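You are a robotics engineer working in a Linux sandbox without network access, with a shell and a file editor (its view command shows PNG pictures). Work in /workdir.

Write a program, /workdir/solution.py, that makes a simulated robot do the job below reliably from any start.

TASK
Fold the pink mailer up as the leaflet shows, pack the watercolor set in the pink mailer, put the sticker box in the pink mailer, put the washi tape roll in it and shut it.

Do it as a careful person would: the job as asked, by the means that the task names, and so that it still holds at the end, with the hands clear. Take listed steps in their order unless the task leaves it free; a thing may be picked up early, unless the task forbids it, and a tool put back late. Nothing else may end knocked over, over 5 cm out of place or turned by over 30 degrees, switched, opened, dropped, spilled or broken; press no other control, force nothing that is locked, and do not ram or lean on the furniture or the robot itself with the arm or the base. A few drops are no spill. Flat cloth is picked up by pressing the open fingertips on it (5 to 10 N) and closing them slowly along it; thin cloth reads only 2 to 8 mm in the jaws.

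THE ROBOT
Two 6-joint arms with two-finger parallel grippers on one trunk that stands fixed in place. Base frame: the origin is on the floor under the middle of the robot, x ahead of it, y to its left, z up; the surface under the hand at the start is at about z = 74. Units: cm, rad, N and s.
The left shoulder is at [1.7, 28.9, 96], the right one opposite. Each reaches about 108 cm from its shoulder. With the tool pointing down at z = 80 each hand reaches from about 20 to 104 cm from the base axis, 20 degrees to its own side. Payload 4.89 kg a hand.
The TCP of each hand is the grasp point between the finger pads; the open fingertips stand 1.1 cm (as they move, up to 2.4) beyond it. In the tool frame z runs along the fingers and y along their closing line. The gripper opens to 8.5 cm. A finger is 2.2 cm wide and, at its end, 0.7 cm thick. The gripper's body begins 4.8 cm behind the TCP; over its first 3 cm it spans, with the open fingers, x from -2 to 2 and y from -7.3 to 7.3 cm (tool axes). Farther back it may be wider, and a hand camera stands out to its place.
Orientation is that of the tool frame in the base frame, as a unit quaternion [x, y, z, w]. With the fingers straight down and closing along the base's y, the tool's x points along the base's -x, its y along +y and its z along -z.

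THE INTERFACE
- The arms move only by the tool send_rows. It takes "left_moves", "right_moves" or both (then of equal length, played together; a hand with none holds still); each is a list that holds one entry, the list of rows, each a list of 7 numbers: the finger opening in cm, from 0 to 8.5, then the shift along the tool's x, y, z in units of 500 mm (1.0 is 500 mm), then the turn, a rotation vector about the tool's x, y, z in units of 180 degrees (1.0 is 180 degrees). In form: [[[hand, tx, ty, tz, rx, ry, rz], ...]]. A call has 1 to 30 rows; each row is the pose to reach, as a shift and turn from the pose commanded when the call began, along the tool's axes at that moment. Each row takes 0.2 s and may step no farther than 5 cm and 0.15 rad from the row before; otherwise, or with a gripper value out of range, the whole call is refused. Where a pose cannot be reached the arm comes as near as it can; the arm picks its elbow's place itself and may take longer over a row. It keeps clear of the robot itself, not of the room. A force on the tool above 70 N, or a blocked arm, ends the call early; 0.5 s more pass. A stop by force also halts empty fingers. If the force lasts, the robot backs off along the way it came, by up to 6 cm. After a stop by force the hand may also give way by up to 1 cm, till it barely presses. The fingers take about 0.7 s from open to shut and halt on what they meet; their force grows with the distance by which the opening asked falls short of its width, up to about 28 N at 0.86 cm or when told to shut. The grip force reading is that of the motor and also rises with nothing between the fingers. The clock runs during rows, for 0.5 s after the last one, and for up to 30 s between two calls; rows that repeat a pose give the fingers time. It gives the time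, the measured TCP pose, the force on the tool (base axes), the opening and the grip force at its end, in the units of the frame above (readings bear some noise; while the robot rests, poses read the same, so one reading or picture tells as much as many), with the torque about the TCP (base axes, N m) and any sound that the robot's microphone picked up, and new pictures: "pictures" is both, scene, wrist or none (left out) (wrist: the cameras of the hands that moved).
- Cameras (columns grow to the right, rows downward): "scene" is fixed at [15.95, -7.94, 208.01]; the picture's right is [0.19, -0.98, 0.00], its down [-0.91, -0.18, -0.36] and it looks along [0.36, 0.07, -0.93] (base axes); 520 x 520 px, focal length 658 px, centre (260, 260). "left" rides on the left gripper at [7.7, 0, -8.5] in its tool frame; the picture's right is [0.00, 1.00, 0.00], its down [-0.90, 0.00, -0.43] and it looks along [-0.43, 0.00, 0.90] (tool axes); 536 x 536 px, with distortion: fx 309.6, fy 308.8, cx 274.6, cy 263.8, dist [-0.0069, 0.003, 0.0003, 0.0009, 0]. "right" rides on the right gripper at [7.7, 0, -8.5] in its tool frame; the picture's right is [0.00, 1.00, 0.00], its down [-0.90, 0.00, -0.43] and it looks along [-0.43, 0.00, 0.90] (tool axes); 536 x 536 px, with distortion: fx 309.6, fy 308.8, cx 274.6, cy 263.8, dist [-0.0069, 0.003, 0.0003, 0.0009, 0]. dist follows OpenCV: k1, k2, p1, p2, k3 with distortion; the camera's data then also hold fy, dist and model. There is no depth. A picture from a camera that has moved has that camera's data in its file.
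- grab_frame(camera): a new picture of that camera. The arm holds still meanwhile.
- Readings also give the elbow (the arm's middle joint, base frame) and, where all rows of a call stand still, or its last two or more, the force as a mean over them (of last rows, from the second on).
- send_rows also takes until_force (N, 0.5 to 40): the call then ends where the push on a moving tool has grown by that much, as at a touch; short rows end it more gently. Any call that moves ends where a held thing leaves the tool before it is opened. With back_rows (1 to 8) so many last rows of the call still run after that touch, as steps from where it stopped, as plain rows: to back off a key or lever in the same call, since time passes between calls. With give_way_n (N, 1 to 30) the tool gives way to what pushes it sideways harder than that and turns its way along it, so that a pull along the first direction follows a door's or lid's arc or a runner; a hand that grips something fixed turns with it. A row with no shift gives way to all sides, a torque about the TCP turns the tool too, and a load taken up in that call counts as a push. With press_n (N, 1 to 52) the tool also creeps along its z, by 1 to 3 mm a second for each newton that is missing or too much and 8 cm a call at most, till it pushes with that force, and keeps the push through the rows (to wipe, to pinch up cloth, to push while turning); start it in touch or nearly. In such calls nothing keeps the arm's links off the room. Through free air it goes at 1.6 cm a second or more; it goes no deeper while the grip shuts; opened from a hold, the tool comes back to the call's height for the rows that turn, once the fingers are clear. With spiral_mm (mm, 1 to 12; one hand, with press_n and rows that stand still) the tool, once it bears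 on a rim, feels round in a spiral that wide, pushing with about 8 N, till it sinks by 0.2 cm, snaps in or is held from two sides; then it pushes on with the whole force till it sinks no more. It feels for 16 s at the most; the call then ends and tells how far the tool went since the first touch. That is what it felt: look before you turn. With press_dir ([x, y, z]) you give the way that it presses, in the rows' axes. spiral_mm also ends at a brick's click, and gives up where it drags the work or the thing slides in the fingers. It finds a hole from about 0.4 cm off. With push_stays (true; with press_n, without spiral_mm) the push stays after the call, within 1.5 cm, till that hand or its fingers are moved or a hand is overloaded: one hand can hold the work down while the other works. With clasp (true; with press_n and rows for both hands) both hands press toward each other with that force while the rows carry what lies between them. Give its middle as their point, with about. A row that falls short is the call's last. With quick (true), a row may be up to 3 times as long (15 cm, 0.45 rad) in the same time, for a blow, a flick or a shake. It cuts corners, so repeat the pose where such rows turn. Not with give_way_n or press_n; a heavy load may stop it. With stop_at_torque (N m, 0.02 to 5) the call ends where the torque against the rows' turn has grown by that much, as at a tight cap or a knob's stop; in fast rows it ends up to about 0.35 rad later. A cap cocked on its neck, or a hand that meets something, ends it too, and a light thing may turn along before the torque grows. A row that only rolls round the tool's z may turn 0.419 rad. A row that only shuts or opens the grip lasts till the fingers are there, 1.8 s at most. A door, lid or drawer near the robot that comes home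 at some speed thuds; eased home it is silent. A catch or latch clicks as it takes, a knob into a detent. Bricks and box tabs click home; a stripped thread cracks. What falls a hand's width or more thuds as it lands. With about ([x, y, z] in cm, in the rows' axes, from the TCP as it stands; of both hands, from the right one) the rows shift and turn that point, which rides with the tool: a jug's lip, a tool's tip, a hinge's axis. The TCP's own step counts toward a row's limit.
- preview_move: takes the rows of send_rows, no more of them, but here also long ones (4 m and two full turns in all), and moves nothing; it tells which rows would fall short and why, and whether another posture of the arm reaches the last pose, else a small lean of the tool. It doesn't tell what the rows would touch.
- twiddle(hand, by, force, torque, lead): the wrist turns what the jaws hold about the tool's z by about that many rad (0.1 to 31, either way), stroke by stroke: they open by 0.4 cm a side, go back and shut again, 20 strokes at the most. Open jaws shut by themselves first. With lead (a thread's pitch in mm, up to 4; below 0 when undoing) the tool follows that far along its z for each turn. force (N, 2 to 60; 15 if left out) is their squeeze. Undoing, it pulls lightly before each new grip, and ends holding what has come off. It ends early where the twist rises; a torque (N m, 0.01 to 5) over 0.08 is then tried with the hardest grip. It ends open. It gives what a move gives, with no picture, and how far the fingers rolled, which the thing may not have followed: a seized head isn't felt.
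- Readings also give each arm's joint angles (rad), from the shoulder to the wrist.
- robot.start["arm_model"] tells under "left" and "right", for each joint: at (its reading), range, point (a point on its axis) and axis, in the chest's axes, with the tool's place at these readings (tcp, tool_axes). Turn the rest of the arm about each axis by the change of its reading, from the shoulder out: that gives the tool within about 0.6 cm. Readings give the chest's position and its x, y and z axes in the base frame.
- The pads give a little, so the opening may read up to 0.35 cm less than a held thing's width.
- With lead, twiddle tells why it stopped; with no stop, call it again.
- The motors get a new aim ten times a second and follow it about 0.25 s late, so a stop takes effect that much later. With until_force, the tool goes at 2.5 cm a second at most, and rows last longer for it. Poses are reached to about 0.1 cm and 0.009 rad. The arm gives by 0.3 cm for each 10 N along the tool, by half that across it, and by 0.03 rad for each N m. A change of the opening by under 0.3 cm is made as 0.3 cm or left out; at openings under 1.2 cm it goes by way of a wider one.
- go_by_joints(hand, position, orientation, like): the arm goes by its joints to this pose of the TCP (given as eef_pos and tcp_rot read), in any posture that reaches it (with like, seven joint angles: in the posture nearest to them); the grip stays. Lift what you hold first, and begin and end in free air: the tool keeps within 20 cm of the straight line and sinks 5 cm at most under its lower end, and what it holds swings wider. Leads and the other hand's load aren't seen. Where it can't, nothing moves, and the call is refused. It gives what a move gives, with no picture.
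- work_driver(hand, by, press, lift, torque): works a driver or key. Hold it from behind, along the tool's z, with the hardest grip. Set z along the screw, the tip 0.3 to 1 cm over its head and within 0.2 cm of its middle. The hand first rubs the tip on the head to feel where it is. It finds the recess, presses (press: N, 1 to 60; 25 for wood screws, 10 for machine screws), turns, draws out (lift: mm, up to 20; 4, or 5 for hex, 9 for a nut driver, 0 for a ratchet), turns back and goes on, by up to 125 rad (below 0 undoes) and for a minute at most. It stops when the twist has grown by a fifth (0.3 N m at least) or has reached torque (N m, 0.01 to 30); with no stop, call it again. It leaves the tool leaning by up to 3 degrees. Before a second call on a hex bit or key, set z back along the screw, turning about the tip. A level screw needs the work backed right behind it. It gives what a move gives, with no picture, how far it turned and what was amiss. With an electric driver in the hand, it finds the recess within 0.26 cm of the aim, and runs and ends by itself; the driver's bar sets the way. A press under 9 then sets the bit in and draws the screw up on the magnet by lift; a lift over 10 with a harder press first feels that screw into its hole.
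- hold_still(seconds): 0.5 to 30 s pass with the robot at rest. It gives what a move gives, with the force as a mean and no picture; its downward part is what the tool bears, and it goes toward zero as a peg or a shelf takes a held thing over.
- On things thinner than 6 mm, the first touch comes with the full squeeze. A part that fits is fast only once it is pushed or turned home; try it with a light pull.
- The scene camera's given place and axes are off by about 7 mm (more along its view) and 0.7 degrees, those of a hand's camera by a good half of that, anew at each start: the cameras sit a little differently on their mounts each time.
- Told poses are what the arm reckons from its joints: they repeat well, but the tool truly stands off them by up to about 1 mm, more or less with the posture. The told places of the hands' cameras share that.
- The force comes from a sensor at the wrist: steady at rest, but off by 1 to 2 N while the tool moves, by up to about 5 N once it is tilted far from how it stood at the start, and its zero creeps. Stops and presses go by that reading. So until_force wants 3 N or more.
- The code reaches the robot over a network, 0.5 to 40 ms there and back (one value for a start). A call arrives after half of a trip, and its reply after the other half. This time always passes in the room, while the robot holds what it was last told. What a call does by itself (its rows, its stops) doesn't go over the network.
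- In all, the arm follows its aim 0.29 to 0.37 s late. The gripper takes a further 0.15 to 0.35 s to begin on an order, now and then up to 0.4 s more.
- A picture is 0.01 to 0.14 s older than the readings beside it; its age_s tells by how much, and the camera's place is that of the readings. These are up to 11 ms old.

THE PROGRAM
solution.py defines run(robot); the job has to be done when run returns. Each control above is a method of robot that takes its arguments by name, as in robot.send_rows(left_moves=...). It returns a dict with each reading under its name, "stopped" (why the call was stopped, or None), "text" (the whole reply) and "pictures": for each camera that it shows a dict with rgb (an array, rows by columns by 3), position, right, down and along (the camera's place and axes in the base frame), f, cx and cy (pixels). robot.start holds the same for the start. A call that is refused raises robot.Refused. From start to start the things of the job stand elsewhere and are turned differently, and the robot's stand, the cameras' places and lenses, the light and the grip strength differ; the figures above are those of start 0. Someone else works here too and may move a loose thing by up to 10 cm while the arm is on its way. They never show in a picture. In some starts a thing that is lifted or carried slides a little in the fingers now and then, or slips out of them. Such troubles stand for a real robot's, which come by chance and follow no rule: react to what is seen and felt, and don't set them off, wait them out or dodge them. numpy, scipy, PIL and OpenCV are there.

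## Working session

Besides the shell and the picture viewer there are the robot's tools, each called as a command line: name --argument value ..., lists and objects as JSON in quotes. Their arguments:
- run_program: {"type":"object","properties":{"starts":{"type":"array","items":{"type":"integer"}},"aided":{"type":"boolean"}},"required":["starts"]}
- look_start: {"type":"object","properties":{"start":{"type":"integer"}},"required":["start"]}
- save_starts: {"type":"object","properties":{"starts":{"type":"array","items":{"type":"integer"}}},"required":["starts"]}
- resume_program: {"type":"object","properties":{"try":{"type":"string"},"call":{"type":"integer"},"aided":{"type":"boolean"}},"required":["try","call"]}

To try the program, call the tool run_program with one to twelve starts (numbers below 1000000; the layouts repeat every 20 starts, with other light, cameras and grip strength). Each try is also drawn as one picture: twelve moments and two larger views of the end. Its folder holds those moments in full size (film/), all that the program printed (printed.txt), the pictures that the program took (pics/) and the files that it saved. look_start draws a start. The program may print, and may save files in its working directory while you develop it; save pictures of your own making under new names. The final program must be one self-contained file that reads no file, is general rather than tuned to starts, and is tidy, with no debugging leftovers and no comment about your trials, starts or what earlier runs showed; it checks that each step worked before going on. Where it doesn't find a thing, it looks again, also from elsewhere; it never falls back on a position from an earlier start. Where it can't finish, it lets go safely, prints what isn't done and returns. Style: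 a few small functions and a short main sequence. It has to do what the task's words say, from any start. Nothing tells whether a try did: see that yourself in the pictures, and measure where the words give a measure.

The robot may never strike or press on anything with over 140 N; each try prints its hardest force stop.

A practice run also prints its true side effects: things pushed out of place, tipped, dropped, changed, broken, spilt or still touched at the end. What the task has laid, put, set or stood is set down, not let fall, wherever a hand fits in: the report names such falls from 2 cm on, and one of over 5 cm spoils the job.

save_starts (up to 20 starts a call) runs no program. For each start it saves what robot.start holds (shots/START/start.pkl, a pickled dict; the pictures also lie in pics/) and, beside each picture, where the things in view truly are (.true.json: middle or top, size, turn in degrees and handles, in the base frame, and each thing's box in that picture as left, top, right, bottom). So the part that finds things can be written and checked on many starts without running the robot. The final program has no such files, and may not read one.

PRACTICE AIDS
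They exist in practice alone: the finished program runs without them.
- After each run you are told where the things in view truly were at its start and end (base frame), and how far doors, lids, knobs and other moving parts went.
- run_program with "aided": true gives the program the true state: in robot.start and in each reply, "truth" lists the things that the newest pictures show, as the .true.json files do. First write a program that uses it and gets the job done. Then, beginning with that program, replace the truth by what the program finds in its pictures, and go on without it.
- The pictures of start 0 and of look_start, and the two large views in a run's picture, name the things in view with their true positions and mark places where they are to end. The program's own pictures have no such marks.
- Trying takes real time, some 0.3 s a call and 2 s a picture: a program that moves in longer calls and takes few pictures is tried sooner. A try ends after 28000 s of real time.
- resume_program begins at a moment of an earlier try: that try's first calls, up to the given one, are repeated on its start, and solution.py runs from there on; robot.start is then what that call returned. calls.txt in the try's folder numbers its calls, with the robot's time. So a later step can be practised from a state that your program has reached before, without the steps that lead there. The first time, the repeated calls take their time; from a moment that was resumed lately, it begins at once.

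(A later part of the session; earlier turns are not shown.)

```bash
cd /workdir; cat src/a_head.py; cat src/b_see.py
```

```text
"""Fold the pink mailer, pack it and shut it.

The flat blank is first slid to the table's front edge, where a finger gets under its panels.
Card springs back, so every crease is bent well past its final angle. The hand cameras are
calibrated on the blank's outline and then find the mailer and the goods anew at every step.

Lengths are in cm, angles in degrees. Moves are written in the frame of the thing worked on:
X to its right, Y to its back, Z up from the table. Side -1 is the left, +1 the right.
"""
import re

import cv2
import numpy as np
from scipy.optimize import least_squares
from scipy.spatial.transform import Rotation

TABLE = 74.0                      # height of the table top
FACING = -90.0                    # yaw of a thing whose back points away from the robot
LEFT, RIGHT = -1, 1
HAND = {LEFT: "left", RIGHT: "right"}
X, Y, Z = np.eye(3)


class Trouble(Exception):
    """A move or a look did not go as planned."""


# ---------------------------------------------------------------- geometry

def vec(*parts):
    return np.array(parts, float)


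def unit(v):
    return v / np.linalg.norm(v, axis=-1, keepdims=True)


def sin(angle):
    return np.sin(np.radians(angle))


def cos(angle):
    return np.cos(np.radians(angle))


def wrap(angle, period=360):
    return (angle + period / 2) % period - period / 2


def heading(angle):
    return vec(cos(angle), sin(angle), 0)


def turn(axis, angle):
    return Rotation.from_rotvec(unit(axis) * np.radians(angle)).as_matrix()


def placed(points, pose):
    """Points of a thing's own frame in the base frame."""
    origin = vec(pose["x"], pose["y"], TABLE + pose.get("z", 0))
    return points @ turn(Z, pose["yaw"]).T + origin


def pointing(along, camera):
    """Tool axes with the fingers along one direction and the camera toward another."""
    z = unit(along)
    x = unit(camera - z * (camera @ z))
    return np.c_[x, np.cross(z, x), z]


def leaning(toward, angle, camera):
    """Tool axes with the fingers down and the wrist leant over by an angle."""
    return pointing(-cos(angle) * Z - sin(angle) * toward, camera)


def standoff(axes, normal):
    """Where the middle of the shut fingertips is when their corner touches a face."""
    return normal * (1.1 * abs(axes[:, 0] @ normal) + 0.7 * abs(axes[:, 1] @ normal))


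DOWN = pointing(-Z, -Y)


# ---------------------------------------------------------------- shapes

def mirrored(half):
    return half + [(-x, y) for x, y in reversed(half)]


def cut_pattern():
    """The blank's panels: name -> (parent, way it lies from its crease, crease, outline)."""
    panels = {
        "base": (None, Y, 0, mirrored([(8.83, -5.65), (8.83, 5.65)])),
        "front": ("base", -Y, 5.65, mirrored([(8.5, -5.65), (8.5, -12.1), (1.1, -12.1), (0.6, -11.2)])),
        "back": ("base", Y, 5.65, mirrored([(8.5, 5.65), (8.5, 12.15)])),
        "lid": ("back", Y, 12.15, mirrored([(7.69, 12.15), (7.69, 23.13)])),
        "flap": ("lid", Y, 23.13, mirrored([(7.2, 23.13), (7.2, 26.65), (6.9, 27.8), (6.05, 28.65),
                                           (4.9, 28.95)])),
    }
    ear = [(8.5, 5.9), (13.1, 5.9), (13.5, 6.3), (13.5, 10.4), (11.1, 11.75), (8.5, 11.85)]
    sides = {
        "back ear": ("back", 8.5, ear),
        "front ear": ("front", 8.5, [(x, -y) for x, y in ear]),
        "outer": ("base", 8.83, [(8.83, -5.72), (15.33, -5.72), (15.33, 5.72), (8.83, 5.72)]),
        "top": ("outer", 15.33, [(15.33, -5.35), (16.0, -5.35), (16.0, 5.35), (15.33, 5.35)]),
        "inner": ("top", 16.0, [(16.0, -5.35), (22.3, -5.0), (22.3, 5.0), (16.0, 5.35)]),
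        "wing": ("lid", 7.69, [(7.69, 12.35), (9, 12.6), (10, 13.2), (11, 14.1), (12, 15.3), (13.1, 17),
                               (13.1, 20.3), (7.69, 22.4)]),
    }
    for side in HAND:
        for name, (parent, crease, outline) in sides.items():
            parent = (parent, side) if parent in sides else parent
            panels[name, side] = (parent, side * X, crease, [(side * x, y) for x, y in outline])
    return panels


PANELS = cut_pattern()


def mailer_faces(pose):
    """The mailer's panels in the base frame; the pose holds its place and its creases' angles."""
    frames, faces = {None: (np.eye(3), 0.15 * Z)}, []
    for name, (parent, way, crease, outline) in PANELS.items():
        axes, origin = frames[parent]
        bend = turn(np.cross(way, Z), pose.get(name, 0))
        axes, origin = frames[name] = axes @ bend, origin + axes @ (way - bend @ way) * crease
        faces.append(placed(np.pad(outline, ((0, 0), (0, 1))) @ axes.T + origin, pose))
    return faces


class Good:
    """A thing to pack: its colour, size, the hand that takes it and its place in the mailer."""

    def __init__(self, name, colour, size, side, place, lean=0):
        self.name, self.colour, self.size, self.side = name, colour, vec(*size), side
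        self.place, self.lean = place, lean
        self.round = size[0] == size[1]
        corners = [heading(a) for a in range(0, 360, 20)] if self.round else \
            [vec(1, 1, 0), vec(-1, 1, 0), vec(-1, -1, 0), vec(1, -1, 0)]
        self.foot = np.array(corners) * self.size / 2
        self.radius = np.linalg.norm(self.foot[0])

    def faces(self, pose):
        low = placed(self.foot, pose)
        high = low + self.size[2] * Z
        return [high] + [np.array([low[i - 1], low[i], high[i], high[i - 1]]) for i in range(len(low))]


WATERCOLOR = Good("watercolor set", "blue", (7.2, 5.0, 1.7), LEFT, (0, 2.8), lean=12)
STICKERS = Good("sticker box", "yellow", (6.0, 4.4, 1.6), RIGHT, (0.7, -2.5))
WASHI = Good("washi tape roll", "teal", (4.2, 4.2, 1.6), RIGHT, (-2.15, -2.4))
GOODS = (WATERCOLOR, STICKERS, WASHI)


# ---------------------------------------------------------------- pictures

def chroma(picture):
    """Log red/green, log blue/green and log green of every pixel."""
    logs = np.log(cv2.GaussianBlur(np.asarray(picture["rgb"], np.float32), (0, 0), 0.8) + 8)
    return np.dstack([logs[..., 0] - logs[..., 1], logs[..., 2] - logs[..., 1], logs[..., 1]])


def wood_colour(picture):
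    """The table's chroma as this camera shows it; all colours are judged against it."""
    pixels = chroma(picture).reshape(-1, 3)
    pixels = pixels[(pixels[:, 0] > 0) & (abs(pixels[:, 1] + 0.4) < 0.2) & (pixels[:, 2] > 4.6)]
    for spread in (0.1, 0.06):
        pixels = pixels[np.linalg.norm((pixels - np.median(pixels, axis=0))[:, :2], axis=1) < spread]
    return np.median(pixels, axis=0)


def sample(image, spots):
    """An image's values at pixel positions; zero outside it."""
    col, row = np.moveaxis(np.round(np.clip(spots, -1, len(image))).astype(int) + 1, -1, 0)
    return np.pad(image, 1)[row, col]


def grown(mask, radius):
    size = 2 * int(round(radius)) + 1
    return cv2.dilate(mask.astype(np.uint8), cv2.getStructuringElement(cv2.MORPH_ELLIPSE, (size, size))) > 0


class Camera:
    """What is learnt about one camera: its colour cast and how it sits off its told place."""

    def __init__(self, picture):
        self.wood = wood_colour(picture)
        self.error = np.zeros(6)              # shift in cm and turn in degrees, in its own axes


class View:
    """One picture, sorted into colours, with its geometry."""

    def __init__(self, camera, picture):
        self.camera, self.picture = camera, picture
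        red, blue, self.light = np.moveaxis(chroma(picture) - camera.wood, -1, 0)
        rgb = np.asarray(picture["rgb"])
        glare = (rgb[..., 0] > 245) & (rgb[..., 1] < 240) & (blue > 0.25)
        self.masks = masks = {
            "pink": glare | ((red + blue > 0.3) & (red > 0) & (abs(blue - 0.42) < 0.24) & (self.light > -1.7)),
            "blue": (blue - red > 0.8) & (blue > 0.38) & (self.light < -0.25),
            "yellow": blue < -0.22,
            "teal": (red < -0.33) & (blue > -0.05) & (blue < 0.05 - 0.5 * red),
            "wood": (abs(red + blue) < 0.1) & (abs(blue) < 0.15) & (self.light > -0.9),
            "ground": (abs(red + blue - 0.07) < 0.2) & (red > -0.1) & (abs(blue) < 0.22) & (self.light > -1.25),
        }
        masks["known"] = masks["ground"] | masks["pink"]

    def frame(self):
        axes = np.array([self.picture[key] for key in ("right", "down", "along")]).T
        shift, twist = self.camera.error[:3], np.radians(self.camera.error[3:])
        return axes @ Rotation.from_rotvec(twist).as_matrix(), self.picture["position"] + axes @ shift

    def project(self, points):
        axes, origin = self.frame()
        x, y, z = np.moveaxis((points - origin) @ axes, -1, 0)
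        x, y = np.clip([x, y] / np.maximum(z, 1), -2, 2)
        pic, r = self.picture, x * x + y * y
        k1, k2, p1, p2, k3 = pic.get("dist", np.zeros(5))
        k = 1 + k1 * r + k2 * r ** 2 + k3 * r ** 3
        x, y = x * k + 2 * p1 * x * y + p2 * (r + 2 * x * x), y * k + 2 * p2 * x * y + p1 * (r + 2 * y * y)
        return np.stack([pic["cx"] + pic["f"] * x, pic["cy"] + pic.get("fy", pic["f"]) * y], -1)

    def scale(self, points):
        """Pixels per cm at these points."""
        axes, origin = self.frame()
        return self.picture["f"] / np.maximum((points - origin) @ axes[:, 2], 1)

    def draw(self, faces):
        drawn = np.zeros(self.light.shape, np.uint8)
        for face in faces:
            cv2.fillPoly(drawn, [np.round(self.project(face) * 16).astype(np.int32)], 1, shift=4)
        return drawn > 0

    def map(self, mask, height=0.0):
        """A mask of this view laid on the table's map."""
        return sample(mask, self.project(MAP + height * Z))


CELL = 0.5                        # the table's map: base-frame points, rows along x
MAP = np.stack(np.meshgrid(np.arange(10, 115, CELL), np.arange(-70, 70, CELL), TABLE, indexing="ij"), -1)[:, :, 0]


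def mapped(faces):
    """The map cells under some faces."""
    drawn = np.zeros(MAP.shape[:2], np.uint8)
    for face in faces:
        cv2.fillPoly(drawn, [np.round((face - MAP[0, 0])[:, 1::-1] / CELL).astype(np.int32)], 1)
    return drawn > 0


def edge_weights(faces):
    """Matrices that make points all along the faces' edges, and the edges' directions, of the corners."""
    corners = np.eye(sum(map(len, faces)))
    points, directions, first = [], [], 0
    for face in faces:
        for i in range(len(face)):
            a, b = corners[first + i], corners[first + (i + 1) % len(face)]
            length = np.linalg.norm(face[i] - face[(i + 1) % len(face)])
            count = int(length / 0.4) + 1
            points += [a + (b - a) * (k + 0.5) / count for k in range(count)]
            directions += [(b - a) / length] * count
        first += len(face)
    return np.array(points), np.array(directions)


def match_outline(view, colour, faces, points, directions, reach):
    """Pair the points on the faces' outline with the nearest border of a colour, across the outline."""
    spots = view.project(points)
    normals = unit(view.project(points + 0.1 * directions) - spots + 1e-9)[:, ::-1] * (1, -1)
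    drawn = view.draw(faces)
    ahead, behind = sample(drawn, spots + 2 * normals), sample(drawn, spots - 2 * normals)
    normals[ahead] *= -1
    scale = view.scale(points)
    steps = np.arange(-60, 61)
    line = spots[:, None] + steps[:, None] * normals[:, None]
    inside, known = sample(view.masks[colour], line), sample(view.masks["known"], line)
    border = inside & np.roll(inside, 2, 1) & ~np.roll(inside, -1, 1) & np.roll(known & ~inside, -6, 1)
    distance = np.where(border, abs(steps + 0.5), np.inf)
    found = np.flatnonzero((ahead != behind) & (distance.min(1) < np.minimum(reach * scale, 50)))
    return found, line[found, distance[found].argmin(1)] + normals[found] / 2, normals[found], scale[found]


def fit(views, colour, shape, pose, free=(), calibrate=False):
    """Fit a shape's outline to a colour; gives the pose and the length of outline that agrees."""
    pose, keys = dict(pose), ["x", "y", "yaw", *free]
    cameras = list({view.camera: None for view in views}) if calibrate else []
    on_edges, along_edges = edge_weights(shape(pose))
    guess = np.r_[[pose.get(key, 0) for key in keys], 0]
    doubt = np.r_[5, 5, [20] * (len(keys) - 2), 0.7, [0.5] * 6 * len(cameras)]
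    values = np.concatenate([guess] + [camera.error for camera in cameras])
    guess = np.r_[guess, np.zeros(6 * len(cameras))]

    def gaps(values):
        pose.update(zip(keys, values))
        for camera, error in zip(cameras, values[len(keys) + 1:].reshape(-1, 6)):
            camera.error = error
        points, bleed = on_edges @ np.vstack(shape(pose)), values[len(keys)]
        return np.concatenate([(np.sum((view.project(points[found]) - spots) * normals, 1) + bleed) / scale
                               for view, (found, spots, normals, scale) in zip(views, matches)])

    for reach in (3.0, 2.0, 1.0, 0.6, 0.4):
        faces = shape(pose)
        corners = np.vstack(faces)
        matches = [match_outline(view, colour, faces, on_edges @ corners, along_edges @ corners, reach)
                   for view in views]
        values = least_squares(lambda v: np.r_[gaps(v), 0.15 * (v - guess) / doubt], values,
                               loss="soft_l1", f_scale=reach / 6, x_scale=doubt, max_nfev=8).x
        agreeing = 0.4 * np.sum(abs(gaps(values)) < 0.2)
    return pose, agreeing


def mismatch(view, pose):
    """The area in which the mailer shows where its model does not, or the ground where it does."""
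    drawn = view.draw(mailer_faces(pose))
    scale = view.scale(placed(np.zeros(3), pose))
    near = view.draw([placed(vec([-24, -14, 0], [24, -14, 0], [24, 30, 0], [-24, 30, 0]), pose)])
    wrong = (view.masks["pink"] & near & ~grown(drawn, 0.3 * scale)) | \
        (view.masks["ground"] & ~grown(~drawn, 0.3 * scale))
    return np.sum(grown(~grown(~wrong, 1), 1)) / scale ** 2


def search_mailer(views, pose):
    """The mailer's rough place anywhere on the table, given how it is folded."""
    votes = sum(view.map(view.masks["pink"]) * 1.0 - view.map(view.masks["ground"]) for view in views)
    votes = np.pad(np.clip(votes, -1, 1).astype(np.float32), 64)
    best, found = -np.inf, None
    for yaw in range(-180, 180, 5):
        trial = dict(pose, x=MAP[64, 64, 0], y=MAP[64, 64, 1], yaw=yaw)
        body = mapped(mailer_faces(trial))[:129, :129]
        pattern = (1.5 * body - 0.5 * grown(body, 5)).astype(np.float32)
        scores = cv2.matchTemplate(votes, pattern, cv2.TM_CCORR)
        if scores.max() > best:
            x, y, _ = MAP[np.unravel_index(scores.argmax(), scores.shape)]
            best, found = scores.max(), dict(pose, x=x, y=y, yaw=yaw)
    return found


def search_good(views, good, edge):
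    """The rough place of the patch on the table that is most like a good, or None."""
    best, found = 0.45, None
    for view in views:
        patch = ~grown(~grown(view.map(view.masks[good.colour], good.size[2]), 2), 2)
        for outline in cv2.findContours(patch.astype(np.uint8), cv2.RETR_EXTERNAL, cv2.CHAIN_APPROX_NONE)[0]:
            (col, row), sides, angle = cv2.minAreaRect(outline)
            x, y = MAP[0, 0, :2] + CELL * vec(row, col)
            misfit = np.abs(np.log(CELL * (np.sort(sides)[::-1] + 1) / good.size[:2])).sum()
            if misfit < best and x > edge:
                best, found = misfit, dict(x=x, y=y, yaw=-angle + (90 if sides[0] > sides[1] else 0))
    return found


def table_edge(views, middle):
    """The x of the table's front edge: the sharpest step from dark floor to light wood."""
    xs = np.arange(25, 70, 0.05)
    strip = np.stack(np.meshgrid(xs, middle + np.arange(-30, 30, 0.5), TABLE), -1)[:, :, 0]
    rise = np.zeros(len(xs))
    for view in views:
        spots = view.project(strip)
        light, ground = sample(view.light, spots), sample(view.masks["ground"], spots)
        step = (np.roll(light, -4, 1) - np.roll(light, 4, 1)) * np.roll(ground, -8, 1) * np.roll(ground, 8, 1)
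        rise += step.sum(0) * (xs < view.frame()[1][0])
    if rise.max() < 10:
        raise Trouble("the table's edge is not in view")
    peak = (abs(xs - xs[rise.argmax()]) < 0.5) & (rise > rise.max() / 2)
    return np.average(xs[peak], weights=rise[peak])
```

```bash
cd /workdir/dev; cat lib1.py; echo ------; cat s0.py; echo -----; cat s1.py; echo -----; cat s2.py
```

```text
import numpy as np, cv2, json, pickle
from scipy.spatial.transform import Rotation as Rot
np.set_printoptions(precision=1, suppress=True, linewidth=170)
def A(*a): return np.array(a, float)
def unit(v): v=np.asarray(v,float); return v/np.linalg.norm(v)
def frame(z, x):
    z=unit(z); x=np.asarray(x,float); x=unit(x-z*(x@z)); return np.c_[x,np.cross(z,x),z]
def rot(axis,deg): return Rot.from_rotvec(unit(axis)*np.radians(deg)).as_matrix()
def sin(d): return np.sin(np.radians(d))
def cos(d): return np.cos(np.radians(d))
def az(d): return A(cos(d),sin(d),0)
def wrap(d): return (d+180)%360-180
X,Y,Z=np.eye(3)
def tipz(g): return np.interp(g,[0,2,4,6,7.5,8.5],[2.4,2.35,2.2,1.85,1.45,1.1])
def lean(to,deg,cam):
    return frame(-(cos(deg)*Z+sin(deg)*unit(to)),cam)
def backoff(R,n):
    """tip centre offset from a plane with outward normal n"""
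    return n*(1.1*abs(R[:,0]@n)+0.7*abs(R[:,1]@n))
L,Rt='left','right'
class Bot:
    """poses are (tip, R, g) in the work frame (c, M)"""
    def __init__(s,robot):
        s.r=robot; s.T={}; s.note(robot.start); s.p={}; s.R={}; s.g={}; s.c=A(0,0,0); s.M=np.eye(3); s.log=[]
        for h in (L,Rt):
            s.sync(h); s.g[h]=float(np.clip(s.last[h+'_grip_width'],0,8.5))
            if s.g[h]<0.3: s.g[h]=0.
    def note(s,o):
        s.last=o
        for t in (o.get('truth') or []): s.T[t['name'].replace('pink mailer ','')]=t
        return o
    def sync(s,h): s.p[h]=np.array(s.last[h+'_eef_pos']); s.R[h]=Rot.from_quat(s.last[h+'_tcp_rot']).as_matrix()
    def F(s,h): return s.M.T@np.array(s.last[h+'_force'])
    def tip(s,h):
        R=Rot.from_quat(s.last[h+'_tcp_rot']).as_matrix()
        return s.M.T@(s.last[h+'_eef_pos']+R[:,2]*tipz(max(s.g[h],s.last[h+'_grip_width']))-s.c)
    def aim(s,h): return s.M.T@(s.p[h]+s.R[h][:,2]*tipz(s.g[h])-s.c), s.M.T@s.R[h], s.g[h]
    def path(s,W,step=4.5,turn=0.14,settle=False,**kw):
        hs=list(W); rows={h:[] for h in hs}; cur={h:s.aim(h) for h in hs}
        n=max(len(W[h]) for h in hs)
        W={h:list(W[h])+[(None,None,None)]*(n-len(W[h])+2*settle) for h in hs}
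        for i in range(len(W[hs[0]])):
            tg={h:tuple(c if a is None else a for a,c in zip(W[h][i],cur[h])) for h in hs}
            rv={h:Rot.from_matrix(cur[h][1].T@tg[h][1]).as_rotvec() for h in hs}
            n=int(np.ceil(max([1]+[max((np.linalg.norm(tg[h][0]-cur[h][0]))/step,np.linalg.norm(rv[h])/turn) for h in hs])-1e-6))
            for h in hs:
                for k in range(1,n+1):
                    R=s.M@cur[h][1]@Rot.from_rotvec(rv[h]*k/n).as_matrix(); t=cur[h][0]+(tg[h][0]-cur[h][0])*k/n
                    tz=tipz(cur[h][2])+(tipz(tg[h][2])-tipz(cur[h][2]))*k/n
                    rows[h].append((s.c+s.M@t-R[:,2]*tz,R,tg[h][2]))
            cur=tg
        N=len(rows[hs[0]]); pics=kw.pop('pictures',None)
        for a in range(0,N,30):
            args=dict(kw)
            if a+30>=N and pics: args['pictures']=pics
            for h in hs:
                args[h+'_moves']=[[[float(g)]+list(map(float,s.R[h].T@(p-s.p[h])/50))+list(map(float,Rot.from_matrix(s.R[h].T@R).as_rotvec()/np.pi)) for p,R,g in rows[h][a:a+30]]]
            o=s.note(s.r.send_rows(**args))
            for h in hs:
                s.p[h],s.R[h],s.g[h]=rows[h][min(a+30,N)-1]
                off=np.linalg.norm(o[h+'_eef_pos']-s.p[h])
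                if o['stopped'] or 'press_n' in kw or (settle and a+30>=N): s.sync(h)
                elif off>1.0: print('SHORT',h,round(off,1),[l[:200] for l in o['text'].split('\n') if not l.startswith(('left_','right_','time','chest'))]); raise SystemExit
            if o['stopped']:
                (print('stopped:',o['stopped'][:140]) if 'as much as was asked' not in o['stopped'] else 0); break
        return o
    def go(s,h,*w,**kw): return s.path({h:[tuple(x)+(None,)*(3-len(x)) for x in w]},step=kw.pop('step',4.2),**kw)
    def both(s,l,r,**kw):
        f=lambda w:[tuple(x)+(None,)*(3-len(x)) for x in w]
        return s.path({L:f(l),Rt:f(r)},step=kw.pop('step',4.2),**kw)
    def press(s,h,n,*w,d=-Z,**kw):
        return s.go(h,*(w or [()]*5),press_n=n,press_dir=list(map(float,s.aim(h)[1].T@d)),**kw)
    def by(s,h,d): return s.aim(h)[0]+d
    def wait(s,t): return s.note(s.r.hold_still(seconds=t))
    def snap(s,cam,name=None):
        o=s.r.grab_frame(camera=cam)
        for t in (o.get('truth') or []): s.T[t['name'].replace('pink mailer ','')]=t
        pic=o['pictures'][cam]
        if name:
            cv2.imwrite(name+'.png',np.array(pic['rgb'])[:,:,::-1]); pickle.dump((pic,dict(s.T)),open(name+'.pkl','wb'))
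        return pic
    def locate(s):
        s.snap('scene'); m=s.T['pink mailer']; s.c=A(m['centre'][0],m['centre'][1],74.0); s.M=rot(Z,m['yaw']); return m['yaw']
    def ang(s,tag='',cam='scene',name=None):
        if cam: s.snap(cam,name)
        m=s.T['pink mailer']
        print(tag,'t%.0f'%s.last['time'],m['centre'],m['yaw'],m['tilt'],' '.join('%s=%.0f'%(''.join(w[0] for w in k.split())+('' if k!='lid' else 'id'),t['now']) for k,t in s.T.items() if 'now' in t and abs(t['now'])>1.5))
DOWN=frame(-Z,-Y)
------
def carry(b,goal):
    yaw=b.locate(); d=wrap(-90-yaw); R=DOWN; S={L:A(-1,1,1),Rt:A(1,1,1)}
    b.both(*[[(A(15.2,13.3,12)*S[h],R,0),(A(15.2,13.3,0.5)*S[h],)] for h in S])
    b.both([()]*4,[()]*4,press_n=4)
    z={h:b.aim(h)[0][2]*Z for h in S}
    b.both(*[[(A(11.7,12.95,0)*S[h]+z[h],)] for h in S],press_n=4,step=1); b.ang(f'in {b.tip(L)} {b.F(L)} {b.tip(Rt)} {b.F(Rt)}')
    z={h:b.aim(h)[0][2]*Z for h in S}; t=b.M.T@(goal-b.c)
    b.both(*[[(rot(Z,d*k)@(A(11.7,12.95,0)*S[h])+t*k+z[h],rot(Z,d*k)@R) for k in np.linspace(0,1,15)[1:]] for h in S],press_n=4,step=2)
    b.ang(f'at {b.tip(L)} {b.F(L)} {b.tip(Rt)} {b.F(Rt)}'); b.c=goal; b.M=rot(Z,-90)
    b.both(*[[(b.by(h,X*S[h]*1.0),),(b.by(h,X*S[h]*1.0+8*Z),)] for h in S],settle=True)
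    b.locate(); b.ang('dragged',None)
-----
def hold(b,h,p,R,via=(),n=20):
    b.go(h,*via,(p+6*Z,R,0),(p+0.6*Z+backoff(R,Z),)); b.press(h,n,push_stays=True)
def back(b):
    R=lean(az(30),65,az(-60))
    P=lambda a,x,r: A(x,5.65+r*cos(a),0.1+r*sin(a))+backoff(R,A(0,sin(a),-cos(a)))
    b.both([(A(-3,-10,8),DOWN),(A(-3,-10,0.8),)],[(A(12,28,10),R),(A(9.5,27,2.6),)])
    b.go(L,(A(-3,-10,-1.2),),step=0.4); b.ang('see',Rt)
    b.go(Rt,(A(4.5,24.4,2.6),),step=1.5)
    b.go(L,(A(-3,-10,1),),step=0.6)
    hold(b,L,A(-2,-0.4,0),lean(-Y,40,-Y),n=30); b.ang(f'hold {b.F(L)}',Rt)
    b.go(Rt,*[(P(a,4.5,18.8),) for a in np.linspace(12,85,16)],*[(P(a,x,r),) for a,x,r in((85,5.5,12),(83,4.5,5.2))],step=2); b.ang(f'85 {b.F(Rt)}')
    b.go(Rt,*[(P(a,4.5,5.2),) for a in np.linspace(90,157,8)],step=1); b.ang(f'140 {b.F(Rt)}',name='b140')
    b.wait(10)
    b.go(Rt,*[(P(a,5,4.8),) for a in np.linspace(130,70,5)],(A(20,13,7),),(A(24,0,14),)); 
    b.go(L,(b.by(L,A(0,-2,5)),),settle=True); b.ang('back done')
HOOK=lean(-Y,33,-Y); U=-HOOK[:,2]; FACE=-HOOK[:,0]
def front(b):
    R=lean(-Y,35,X); u=-R[:,2]; f=np.cross(u,X)
    P=lambda a,r: A(5,-5.65-r*cos(a),0.1+r*sin(a))-0.75*f
    hold(b,L,A(-4,2.3,0),lean(-X,22,-Y),n=30)
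    t=P(0,6.45)-2.2*u
    b.go(Rt,(A(18,4,14),DOWN),(A(6,-8,10),R),(t+A(0,-1.8,4),),(t+A(0,-1.6,-0.7),),(t-1.0*Z,)); b.ang('under',Rt)
    b.go(Rt,(t+1.5*Z,),*[(P(a,6.45)-2.2*u,) for a in (25,35,45,55)],*[(P(a,r),) for a,r in((70,4.5),(80,4.8),(90,5))],step=1.0); b.ang(f'90 {b.F(Rt)}')
    b.go(Rt,*[(P(a,5),) for a in np.linspace(100,151,6)],step=1); b.ang(f'140 {b.F(Rt)}',name='f140')
    b.wait(10)
    b.go(Rt,*[(P(a,5),) for a in np.linspace(130,70,4)],(A(6,-10,10),)); b.ang('front done')
def ear(b,s,e):
    """s: side +1 right; e: -1 front, +1 back"""
    h=Rt if s>0 else L; m=A(s,e,1)
    R=lean(az(-30)*m,50,A(-0.5*s*e,-0.87,0))
    P=lambda a,r: (A(8.5+r*cos(a),5.75-r*sin(a),1.3))*m+backoff(R,A(sin(a),cos(a),0)*m)
    if e<0: b.go(h,(A(8,7,11)*m,DOWN),(A(10,10,9)*m,R),(A(14,10,2)*m,),(A(12.5,8.6,2)*m,))
    else: b.go(h,(A(17,3,7)*m,),(A(17.5,10,3)*m,R),(A(15,10,2)*m,),(A(12.5,8.6,2)*m,))
    b.go(h,*[(P(a,3.6),) for a in np.linspace(0,90,7)],step=1.2); b.ang(f'ear90 {b.F(h)}',h)
    b.go(h,*[(P(a,3.7),) for a in np.linspace(100,163,6)],step=1); b.ang(f'ear165 {b.F(h)}',h,f'ear{s}{e}')
    b.wait(4)
    b.go(h,*[(P(a,3.8),) for a in np.linspace(150,80,4)],(A(12,2,8)*m,)); b.ang('ear done')
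def side(b,s):
    h=Rt if s>0 else L; m=A(s,1,1); g=5.5
    K=lambda d: lean(X*s,d,-Y); R=K(45); u=A(sin(45),0,cos(45)); f=A(-cos(45),0,sin(45))
    E=lambda a,y,r=13.4: A(8.83+r*cos(a),y,r*sin(a))
    Q=lambda a,y: (E(a,y)-2.4*u-0.9*f)*m
    W=lambda x,z,g=g: (A(x+g/2,0,z)*m,DOWN,g)
    t=Q(0,-5.0); o=X*s
    b.go(h,(A(15,1,10)*m,K(20)),(t+2.4*o+8*Z,R),(t+2.4*o-0.8*Z,),(t-0.8*Z,)); b.ang(f'under {b.F(h)}',h,f'under{s}')
    b.go(h,(Q(15,-5),),(Q(20,-3),),(Q(30,-1),),(Q(45,0),),*[((E(a,0,11.2)-0.7*f)*m,) for a in(55,65,75,88)],step=1.2); b.ang(f'up {b.F(h)}',h,f'up{s}')
    b.go(h,W(9.6,11.2,0),W(9.8,11.2,2),W(9.8,11.2,4),W(9.8,11.2),W(8.5,11.1),W(6.5,10.1),W(5.2,8.6),W(4.7,7.1),step=1); b.ang(f'over {b.F(h)}',h,f'over{s}')
    b.go(h,W(4.7,3.2),step=0.7); b.ang(f'down {b.F(h)}',h,f'down{s}')
    o=b.go(h,W(4.3,3.2,5),W(5.1,3.2,4),W(6.1,3.2,3),W(7.1,3.2,2),W(7.65,3.2,1.4),step=0.5); b.ang(f'pinch {b.F(h)} {o.get("heard")}',h)
    o=b.go(h,(A(8.4,2.3,2.0)*m,lean(-Y,30,-Y)),step=1); b.ang(f'lean {b.F(h)} {o.get("heard")}',h)
    o=b.press(h,20,*[()]*6); b.ang(f'palm {b.F(h)} {o.get("heard")}',h)
    o=b.press(h,20,*[(None,None,0.5)]*6,push_stays=True); b.ang(f'shut {b.F(h)} {o.get("heard")}',h)
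def unpinch(b,s):
    h=Rt if s>0 else L; m=A(s,1,1)
    b.go(h,(None,None,3),(),(),(A(8.5,-2,14)*m,DOWN),settle=True); b.ang('side done',h,f'side{s}')
def lift(b,h,to):
    b.go(h,(b.by(h,2*Z),),(b.by(h,11*Z),),(to,DOWN),settle=True)
def restore(b,s):
    h=Rt if s>0 else L; m=A(s,1,1); R=lean(az(30)*m,65,az(-60)*m)
    b.go(h,(A(17,3,8)*m,),(A(17,11,4)*m,R),(A(5,10,3.5)*m,))
    b.go(h,(A(5,5.65,3.5)*m+backoff(R,Y),),(),step=0.8); b.ang(f'rb {b.F(h)}')
    b.go(h,(A(5,10,3.5)*m,),(A(17,11,4)*m,),(A(17,6,9)*m,lean(X*s,20,-Y)),(A(11,-9.5,9)*m,DOWN),(A(5,-9.5,3)*m,))
    b.go(h,(A(5,-6.7,3)*m,),(),step=0.8); b.ang(f'rf {b.F(h)}')
    b.go(h,(A(5,-9.5,3)*m,),(A(9,-9.5,10)*m,)); b.ang('restored')
def run(robot):
    b=Bot(robot); carry(b,A(39.5+2.65,0,74)); back(b); b.locate(); front(b); b.locate(); ear(b,1,-1); ear(b,1,1)
    lift(b,L,A(-22,0,14)); b.locate()
    hold(b,Rt,A(2.5,-0.4,0),lean(X,22,X),via=[(A(8,-1,14),DOWN)],n=30); ear(b,-1,-1); ear(b,-1,1); restore(b,-1); b.locate(); side(b,-1)
-----
H=A(0,5.75,6.6)
def E_(a): return A(0,cos(a),sin(a))
PHI=80
def clamp(b,s):
    h=Rt if s>0 else L; R=frame(-E_(PHI),X*s); P=lambda d: H+d*E_(PHI)+2.5*s*X
    b.go(h,(A(14*s,4,26),R,7),(P(20),),(P(11.1),)); b.go(h,(P(10.3),None,0),(),(),(),step=0.3); b.ang(f'clamp {b.F(h)} {b.last[h+"_grip_width"]}',h,f'clamp{s}')
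def unclamp(b,s):
    h=Rt if s>0 else L; P=lambda d: H+d*E_(PHI)+2.5*s*X
    b.go(h,(P(11),None,4),(),(),(P(20),),(A(20*s,6,26),))
def wing(b,s):
    h=Rt if s>0 else L; o=X*s; E=E_(PHI); N=E_(PHI+90)
    R=frame(-(sin(50)*o+cos(50)*E+0.17*N),N)
    P=lambda a,r=3.8: H+6.2*E+7.69*o+r*(cos(a)*o+sin(a)*N)+backoff(R,sin(a)*o-cos(a)*N)
    b.go(h,(P(0)+7*o+7*E,R,0),(P(0)+7*o-2.5*N,),(P(0)-2.5*N,))
    b.go(h,*[(P(a),) for a in np.linspace(0,90,7)],step=1.2); b.ang(f'w90 {b.F(L)} {b.F(Rt)}',h,f'w90{s}')
    b.go(h,*[(P(a),) for a in np.linspace(100,155,5)],step=1.2); b.ang(f'w155 {b.F(L)} {b.F(Rt)}',h,f'w155{s}')
    b.wait(4)
    b.go(h,*[(P(a,4.2),) for a in np.linspace(140,70,4)],(P(70)+6*o+2*E,)); b.ang('wing done')
def steady(b):
    R=lean(-X,25,-X)
    b.go(L,(A(-12,-1,12),R,0),(A(-9.45,-1,7.2),)); b.press(L,15,push_stays=True); b.ang(f'steady {b.tip(L)} {b.F(L)}',L)
def flap(b):
    P=lambda f,t,d=1.6: (H+11*E_(f)+d*E_(f+t)+2.5*X,frame(-E_(f+t),X))
    b.go(Rt,(None,None,1.5),(),(P(PHI,0)[0],),(None,None,0.7),(),(),step=1)
    b.go(Rt,*[P(f,t) for f,t in zip(np.linspace(PHI,55,6),np.linspace(0,70,6))]); b.ang(f'f70 {b.F(Rt)}',Rt,'f70')
    b.go(Rt,*[P(f,t) for f,t in zip(np.linspace(55,45,5),np.linspace(70,128,5))]); b.ang(f'f128 {b.F(Rt)}',Rt,'f128')
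    b.wait(8)
    b.go(Rt,*[P(f,t) for f,t in zip(np.linspace(45,65,4),np.linspace(128,70,4))],(None,None,3),(),P(65,70,9)); b.ang('flap done')
def shut(b):
    g=4.3
    P=lambda a,r,p: (H+r*E_(a)+g/2*E_(p-90)+2*X,frame(-E_(p),X),g)
    b.go(Rt,P(90,21,100),P(65,18,95),P(55,12.3,88))
    for n,w in (('a110',[(a,12.3,p) for a,p in zip(np.linspace(55,110,6),np.linspace(88,85,6))]),('a140',[(120,12.3,88),(130,12.3,92),(140,12.2,96)]),('a166',[(150,11.4,105),(158,10.7,113),(166,10.2,120)]),('a176',[(171,10.2,120),(176,10.2,120)])):
        b.go(Rt,*[P(*x) for x in w],step=1.5); b.ang(f'{n} {b.F(Rt)}',Rt,n)
    o=b.go(Rt,(A(2,-3.5,7.3),frame(-Z,X),5),step=0.6); b.ang(f'low {b.F(Rt)} {o.get("heard")}',Rt,'low')
    b.go(Rt,(A(2,-3.5,13),),(None,None,0),(),(),()); b.ang('free',name='free')
    b.go(Rt,(A(2,-3.8,7.5),),step=1); o=b.press(Rt,15,*[()]*8); b.ang(f'home {b.tip(Rt)} {b.F(Rt)} {o.get("heard")}',Rt,'home')
    b.both([(b.by(L,A(-3,0,8)),),(A(-25,-5,20),)],[(b.by(Rt,A(0,0,8)),),(A(25,-5,20),)],settle=True); b.ang('end')
def drag(b,x):
    lift(b,L,A(-20,0,18))
    b.go(Rt,(A(8.5,0,4.5),DOWN,3)); b.go(Rt,(None,None,0),(),(),()); b.go(Rt,(A(8.5,x-b.c[0],4.5),),step=2); b.go(Rt,(None,None,3),(),(),(b.by(Rt,10*Z),),(A(22,8,18),)); b.locate(); b.ang('dragged',None)
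def run(robot):
    b=Bot(robot); b.locate(); b.g[L]=0; drag(b,54)
    clamp(b,-1); wing(b,1); unclamp(b,-1); b.locate(); clamp(b,1); wing(b,-1); steady(b); flap(b); shut(b); b.wait(30); b.ang('later')
```

```bash
cd /workdir/dev; cat dry.py; echo ----; cat kin.py; echo ----; cat t2.py; echo ---; cat mk; cat mont.py; ls ../runs; ls ../runs/$(ls ../runs | tail -1); ls ../shots/4 ../shots/4/pics; cat ../shots/4/pics/*scene*.true.json | head -60
```

```text
"""kinematic dry run: python3 dry.py edge 'code using b' files..."""
import sys,traceback,numpy as np,kin,pickle
from scipy.spatial.transform import Rotation as Rot
class Fake:
    class Refused(Exception): pass
    def __init__(s,edge,y0=0):
        s.q={h:kin.q0(h) for h in('left','right')}; s.g={h:8.5 for h in s.q}; s.t=0; s.edge=edge; s.m=[edge+2.65,y0,74.1]; s.yaw=-90
        s.cmd={h:kin.fk(h,s.q[h])[:2] for h in s.q}; s.start=s.reply(); s.calls=0; s.lim=dict(arm=1.0,own=2.5,beam=1.0,joint=0.1,table=0.3)
    def reply(s):
        o={'stopped':None,'text':'','time':s.t,'pictures':{c:{'rgb':np.zeros((4,4,3),np.uint8)} for c in('scene','left','right')},'truth':[{'name':'pink mailer','centre':s.m,'yaw':s.yaw,'tilt':0}]}
        for h in s.q:
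            o[h+'_eef_pos']=s.cmd[h][0].copy(); o[h+'_tcp_rot']=Rot.from_matrix(s.cmd[h][1]).as_quat(); o[h+'_force']=np.zeros(3); o[h+'_grip_width']=s.g[h]; o[h+'_mean force']=np.zeros(3)
        return o
    def grab_frame(s,camera): return s.reply()
    def hold_still(s,seconds): s.t+=seconds; return s.reply()
    def send_rows(s,**k):
        s.calls+=1; hs=[h for h in s.q if h+'_moves' in k]; c0=dict(s.cmd); n=len(k[hs[0]+'_moves'][0]); worst={}
        def w(key,v,i,info=''):
            if v<s.lim[key.split()[0]] and (key not in worst or v<worst[key][0]): worst[key]=(round(float(v),2),i,info)
        for i in range(n):
            for h in hs:
                r=k[h+'_moves'][0][i]; p=c0[h][0]+c0[h][1]@np.array(r[1:4])*50; R=c0[h][1]@Rot.from_rotvec(np.array(r[4:])*np.pi).as_matrix()
                if np.linalg.norm(p-s.cmd[h][0])>5 or Rot.from_matrix(R.T@s.cmd[h][1]).magnitude()>0.15: worst['STEP '+h]=(i,)
                q,ok,mg=kin.ik(h,p,R,s.q[h])
                if np.abs(q-s.q[h]).max()>0.5: worst['JUMP '+h]=(i,np.round(q-s.q[h],1))
                s.q[h]=q; s.cmd[h]=(p,R); s.g[h]=r[0]
                if not ok: worst['UNREACH '+h]=(i,)
                w('joint '+h,mg,i,np.round(q,1)); g,W,pts=kin.body_gap(h,q,r[0]); w('own '+h,g,i)
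                w('beam '+h,np.min(np.hypot(np.maximum(W[:,0]-15,0),np.maximum(W[:,2]-80,0))-W[:,3]),i)
                V=W[W[:,3]>0.9]; w('table '+h,np.min(np.hypot(np.maximum(s.edge-V[:,0],0),np.maximum(V[:,2]-74,0))-V[:,3]),i)
            d,pt=kin.gap(*[kin.spheres(h,s.q[h],s.g[h]) for h in s.q]); w('arm',d,i,np.round([-(pt[1]-s.m[1]),pt[0]-s.m[0],pt[2]-74]))
        s.t+=n*0.2+0.5
        if worst:
            fr=[f'{f.name}:{f.lineno}' for f in traceback.extract_stack() if f.filename=='prog' and f.name not in('path','go','both','press')]
            print('>'.join(fr),f'n={n}',worst)
        return s.reply()
if __name__=='__main__':
    src=''.join(open(f).read() for f in sys.argv[3:]); G={}; exec(compile(src,'prog','exec'),G)
    G['print']=lambda *a,**k:None; G['Bot'].snap=lambda s,c,n=None:None
    for e in sys.argv[1].split(','):
        r=Fake(float(e)); G['robot']=r; G['b']=G['Bot'](r); G['b'].locate(); print('edge',e); exec(sys.argv[2],G); print('time %.0f calls %d'%(r.t,r.calls))
----
import numpy as np, pickle
from scipy.spatial.transform import Rotation as Rot
_s=pickle.load(open('/workdir/shots/4/start.pkl','rb')); AM=_s['arm_model']; CH=np.array([0,0,96.0])
J=[0,1,3,4,5,6]
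def fk(h,q):
    m=AM[h]; R=np.eye(3); t=CH.copy(); pts=[]; axs=[]
    for k,j in enumerate(J):
        p=np.array(m['point'][j]); a=np.array(m['axis'][j]); a=a/np.linalg.norm(a)
        pts.append(R@p+t); axs.append(R@a)
        r=Rot.from_rotvec(a*(q[k]-m['at'][j])).as_matrix()
        t=t+R@(p-r@p); R=R@r
    return R@np.array(m['tcp'])+t, R@np.array(m['tool_axes']).T, np.array(pts), np.array(axs)
def q0(h): return np.array(AM[h]['at'])[J]
def ik(h,p,R,q=None):
    q=q0(h) if q is None else q.copy()
    for it in range(400):
        P,Q,pts,axs=fk(h,q); e=np.r_[(p-P)/30,Rot.from_matrix(R@Q.T).as_rotvec()]
        n=np.linalg.norm(e)
        if n<1e-4: break
        if n>0.1: e*=0.1/n
        Jm=np.r_[np.cross(axs,P-pts).T/30,axs.T]
        q=q+Jm.T@np.linalg.solve(Jm@Jm.T+1e-4*np.eye(6),e)
    rg=np.array(AM[h]['range'])[J]
    return q,n<1e-3,np.min(np.r_[q-rg[:,0],rg[:,1]-q])
def seg(a,b,r,n=None):
    n=n or max(2,int(np.linalg.norm(b-a)/(r*0.6))+1); return [np.r_[a+(b-a)*t,r] for t in np.linspace(0,1,n)]
def tool_spheres(g):
    A=lambda *a:np.array(a,float); S=[]; tz=np.interp(g,[0,4,6,8.5],[2.4,2.2,1.85,1.1])
    for s in(-1,1):
        for x in(-.55,.55): S+=seg(A(x,s*(g/2+.45),tz-.5),A(x,s*(g/2+.65),tz-3.8),.55)
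        w=6.2+1.1*g/8.5
        for x in(-1,1):
            S+=seg(A(x,s*(g/2+1.3),tz-4.8),A(x,s*(w-1),-6.5+3*g/8.5),1.0); S+=seg(A(x,s*(w-1),-6.5+3*g/8.5),A(x,s*(w-1.5),-8.5),1.0)
    for y in(-2,0,2): S+=seg(A(0,y,-6.8),A(0,y,-10),2)
    S+=seg(A(0,0,-12),A(0,0,-28),4)
    S+=[np.r_[8.5,0,-10.2,2.1]]+seg(A(4,0,-12.5),A(8,0,-12),1.0)+[np.r_[-4,0,-10.5,2.3]]
    return np.array(S)
def spheres(h,q,g):
    P,Q,pts,axs=fk(h,q); T=tool_spheres(g); T=np.c_[T[:,:3]@Q.T+P,T[:,3]]
    w=P-24.2*Q[:,2]; d=(pts[4]-pts[3])/np.linalg.norm(pts[4]-pts[3]); e=(w-pts[4])/np.linalg.norm(w-pts[4])
    S=seg(pts[2],pts[3],4.2)+seg(pts[3]-2*d,pts[4],4.2)+seg(pts[4]-3*e,w,4.2)+seg(pts[1],pts[2]+13*d,6)
    return np.r_[T,np.array(S)]
def gap(a,b):
    D=np.linalg.norm(a[:,None,:3]-b[None,:,:3],axis=2)-a[:,None,3]-b[None,:,3]; i,j=np.unravel_index(D.argmin(),D.shape); return D[i,j],a[i,:3]
def body_gap(h,q,g=0):
    P,Q,pts,axs=fk(h,q); T=tool_spheres(g); T=np.c_[T[:,:3]@Q.T+P,T[:,3]]
    w=P-24.2*Q[:,2]; d=(pts[4]-pts[3])/np.linalg.norm(pts[4]-pts[3]); e=(w-pts[4])/np.linalg.norm(w-pts[4])
    W=np.r_[T,np.array(seg(pts[3]-2*d,pts[4],4.2)+seg(pts[4]-3*e,w,4.2))]
    own=np.array(seg(pts[1],pts[2]+13*d,5.5)+seg(pts[0],pts[1]+2*d,6)+seg(pts[0]-[0,0,14],pts[0],6.5))
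    return gap(W,own)[0], W, pts
----
import pickle,json,glob,time
exec(open('/workdir/src/a_head.py').read()+open('/workdir/src/b_see.py').read())
for i in range(20):
    st=pickle.load(open(f'/workdir/shots/{i}/start.pkl','rb')); T={}
    for f in glob.glob(f'/workdir/shots/{i}/pics/*.true.json'):
        for t in json.load(open(f))['things']: T[t['name']]=t
    t0=time.time(); views=[View(Camera(p),p) for p in st['pictures'].values()]
    p=search_mailer(views,{}); m=T['pink mailer']; e=lambda p,m,per=360:'%5.1f %5.1f %4.0f'%(p['x']-m['centre'][0],p['y']-m['centre'][1],wrap(p['yaw']-m['yaw'],per)) if p else '      none     '
    q,ag=fit(views,'pink',mailer_faces,p,calibrate=True)
    try: ed=table_edge(views,q['y'])
    except Trouble: ed=0
    print(i,e(p,m),'|',e(q,m),int(ag),'edge %.1f'%ed,*['| '+e(search_good(views,g,35),T[g.name],1 if g.round else 180) for g in GOODS],'%.1fs'%(time.time()-t0))
---
#!/bin/bash
cd /workdir/dev; cat "$@" > ../solution.py
#!/usr/bin/env python3
import sys,cv2,numpy as np,os
out=sys.argv[1]; n=int(sys.argv[2]); sz=int(sys.argv[3]); L=[]
for f in sys.argv[4:]:
    im=cv2.imread(f); im=cv2.resize(im,(sz,sz),interpolation=cv2.INTER_AREA if sz<im.shape[0] else cv2.INTER_CUBIC); cv2.putText(im,os.path.basename(f)[:-4],(3,16),0,0.55,(0,255,0),2); L.append(im)
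while len(L)%n: L.append(L[0]*0)
cv2.imwrite(out,np.vstack([np.hstack(L[i:i+n]) for i in range(0,len(L),n)]))
002_start4
003_start4
004_start4
005_start4
006_start4
007_start4
008_start4
009_start4
010_start4
011_start4
012_start4
013_start4
014_start4
015_start4
016_start4
017_start4
018_start4
019_start4
020_start4
021_start4
022_start4
023_start4
024_start4
025_start4
026_start4
027_start4
028_start4
029_start4
030_start4
031_start4
032_start4
033_start4
034_start4
035_start4
a110.pkl
a110.png
a140.pkl
a140.png
a166.pkl
a166.png
a176.pkl
a176.png
calls.txt
clamp-1.pkl
clamp-1.png
clamp1.pkl
clamp1.png
f128.pkl
f128.png
f70.pkl
f70.png
film
film.png
free.pkl
free.png
home.pkl
home.png
low.pkl
low.png
pics
printed.txt
solution.py
w155-1.pkl
w155-1.png
w1551.pkl
w1551.png
w90-1.pkl
w90-1.png
w901.pkl
w901.png
../shots/4:
pics
start.pkl

../shots/4/pics:
000_left.json
000_left.png
000_left.true.json
000_right.json
000_right.png
000_right.true.json
000_scene.json
000_scene.png
000_scene.true.json
{"time_s": 0.0, "things": [{"name": "pink mailer", "centre": [57.0, -1.8, 74.1], "size": [17.6, 11.3, 0.3], "yaw": -63.0, "tilt": 0, "foot_top_z": [74.0, 74.3], "box": [229, 278, 321, 336]}, {"name": "watercolor set", "centre": [68.1, 25.9, 74.8], "size": [7.2, 5.0, 1.7], "yaw": -90.0, "tilt": 0, "foot_top_z": [74.0, 75.7], "box": [161, 184, 202, 219]}, {"name": "pink mailer inside", "top": [57.3, -1.6, 74.3], "size": [13.2, 8.6], "yaw": -63.0}, {"name": "sticker box", "centre": [48.5, -35.1, 74.8], "size": [6.0, 4.4, 1.6], "yaw": 113.0, "tilt": 0, "foot_top_z": [74.0, 75.6], "box": [398, 412, 433, 440]}, {"name": "washi tape roll", "centre": [47.4, -25.3, 74.8], "size": [4.2, 4.2, 1.6], "yaw": 26.0, "tilt": 0, "foot_top_z": [74.0, 75.6], "box": [352, 393, 377, 419]}, {"name": "yellow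 painting t-shirt", "centre": [64.7, -58.0, 76.2], "corners": [[53.6, -59.8, 75.5], [65.0, -67.5, 75.6], [75.3, -54.9, 75.0], [59.1, -46.4, 74.5]], "top_z": 80.5, "own_corners": [[59.6, -60.3, 74.3], [65.1, -57.4, 74.2], [67.9, -64.2, 74.1], [60.3, -46.5, 74.1]], "lies_open": 0.22, "neck": [69.2, -54.5, 74.2], "box": [494, 370, 520, 440]}, {"name": "pink mailer left back ear", "centre": [59.8, 12.0, 74.1], "handles": [[58.6, 13.6, 74.1]], "moves": "turns", "axis": [0.89, 0.45, 0.0], "pivot": [61.1, 9.9, 74.1], "now": 0.0, "shut_open": [90.0, 0.0], "box": [207, 250, 234, 277]}, {"name": "pink mailer left wall top", "centre": [49.9, 12.2, 74.1], "moves": "turns", "axis": [0.89, 0.45, 0.0], "pivot": [50.0, 11.9, 74.1], "now": 0.0, "shut_open": [90.0, 0.0], "box": [192, 279, 198, 332]}, {"name": "pink mailer left outer wall", "centre": [51.5, 9.0, 74.1], "moves": "turns", "axis": [0.89, 0.45, 0.0], "pivot": [53.0, 6.1, 74.1], "now": -0.0, "shut_open": [90.0, 0.0], "box": [195, 277, 231, 334]}, {"name": "pink mailer left inner wall", "centre": [48.3, 15.4, 74.1], "handles": [[47.2, 17.5, 74.1]], "moves": "turns", "axis": [0.89, 0.45, 0.0], "pivot": [49.7, 12.5, 74.1], "now": 0.0, "shut_open": [90.0, 0.0], "box": [158, 279, 195, 332]}, {"name": "pink mailer left lid wing", "centre": [68.1, 15.2, 74.1], "handles": [[68.1, 17.9, 74.1]], "moves": "turns", "axis": [0.89, 0.45, 0.0], "pivot": [69.1, 13.0, 74.1], "now": 0.0, "shut_open": [90.0, 0.0], "box": [211, 203, 239, 248]}, {"name": "pink mailer back wall", "centre": [64.9, 2.3, 74.1], "moves": "turns", "axis": [0.45, -0.89, 0.0], "pivot": [62.0, 0.8, 74.1], "now": -0.0, "shut_open": [90.0, 0.0], "box": [232, 248, 319, 280]}, {"name": "pink mailer lid", "centre": [72.7, 6.2, 74.1], "moves": "turns", "axis": [0.45, -0.89, 0.0],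 "pivot": [67.8, 3.7, 74.1], "now": -0.0, "shut_open": [90.0, 0.0], "box": [238, 200, 315, 250]}, {"name": "pink mailer left front ear", "centre": [44.2, 4.1, 74.1], "handles": [[43.6, 6.0, 74.1]], "moves": "turns", "axis": [0.89, 0.45, 0.0], "pivot": [45.1, 1.7, 74.1], "now": -0.0, "shut_open": [90.0, 0.0], "box": [202, 335, 231, 366]}, {"name": "pink mailer right inner wall", "centre": [65.7, -18.9, 74.1], "handles": [[66.8, -21.1, 74.1]], "moves": "turns", "axis": [-0.89, -0.45, 0.0], "pivot": [64.2, -16.0, 74.1], "now": 0.0, "shut_open": [90.0, 0.0], "box": [356, 282, 392, 335]}, {"name": "pink mailer tuck flap", "centre": [80.2, 10.0, 74.1], "handles": [[82.0, 11.0, 74.1]], "moves": "turns", "axis": [0.45, -0.89, 0.0], "pivot": [77.6, 8.7, 74.1], "now": -0.0, "shut_open": [90.0, 0.0], "box": [242, 176, 311, 202]}]}
```

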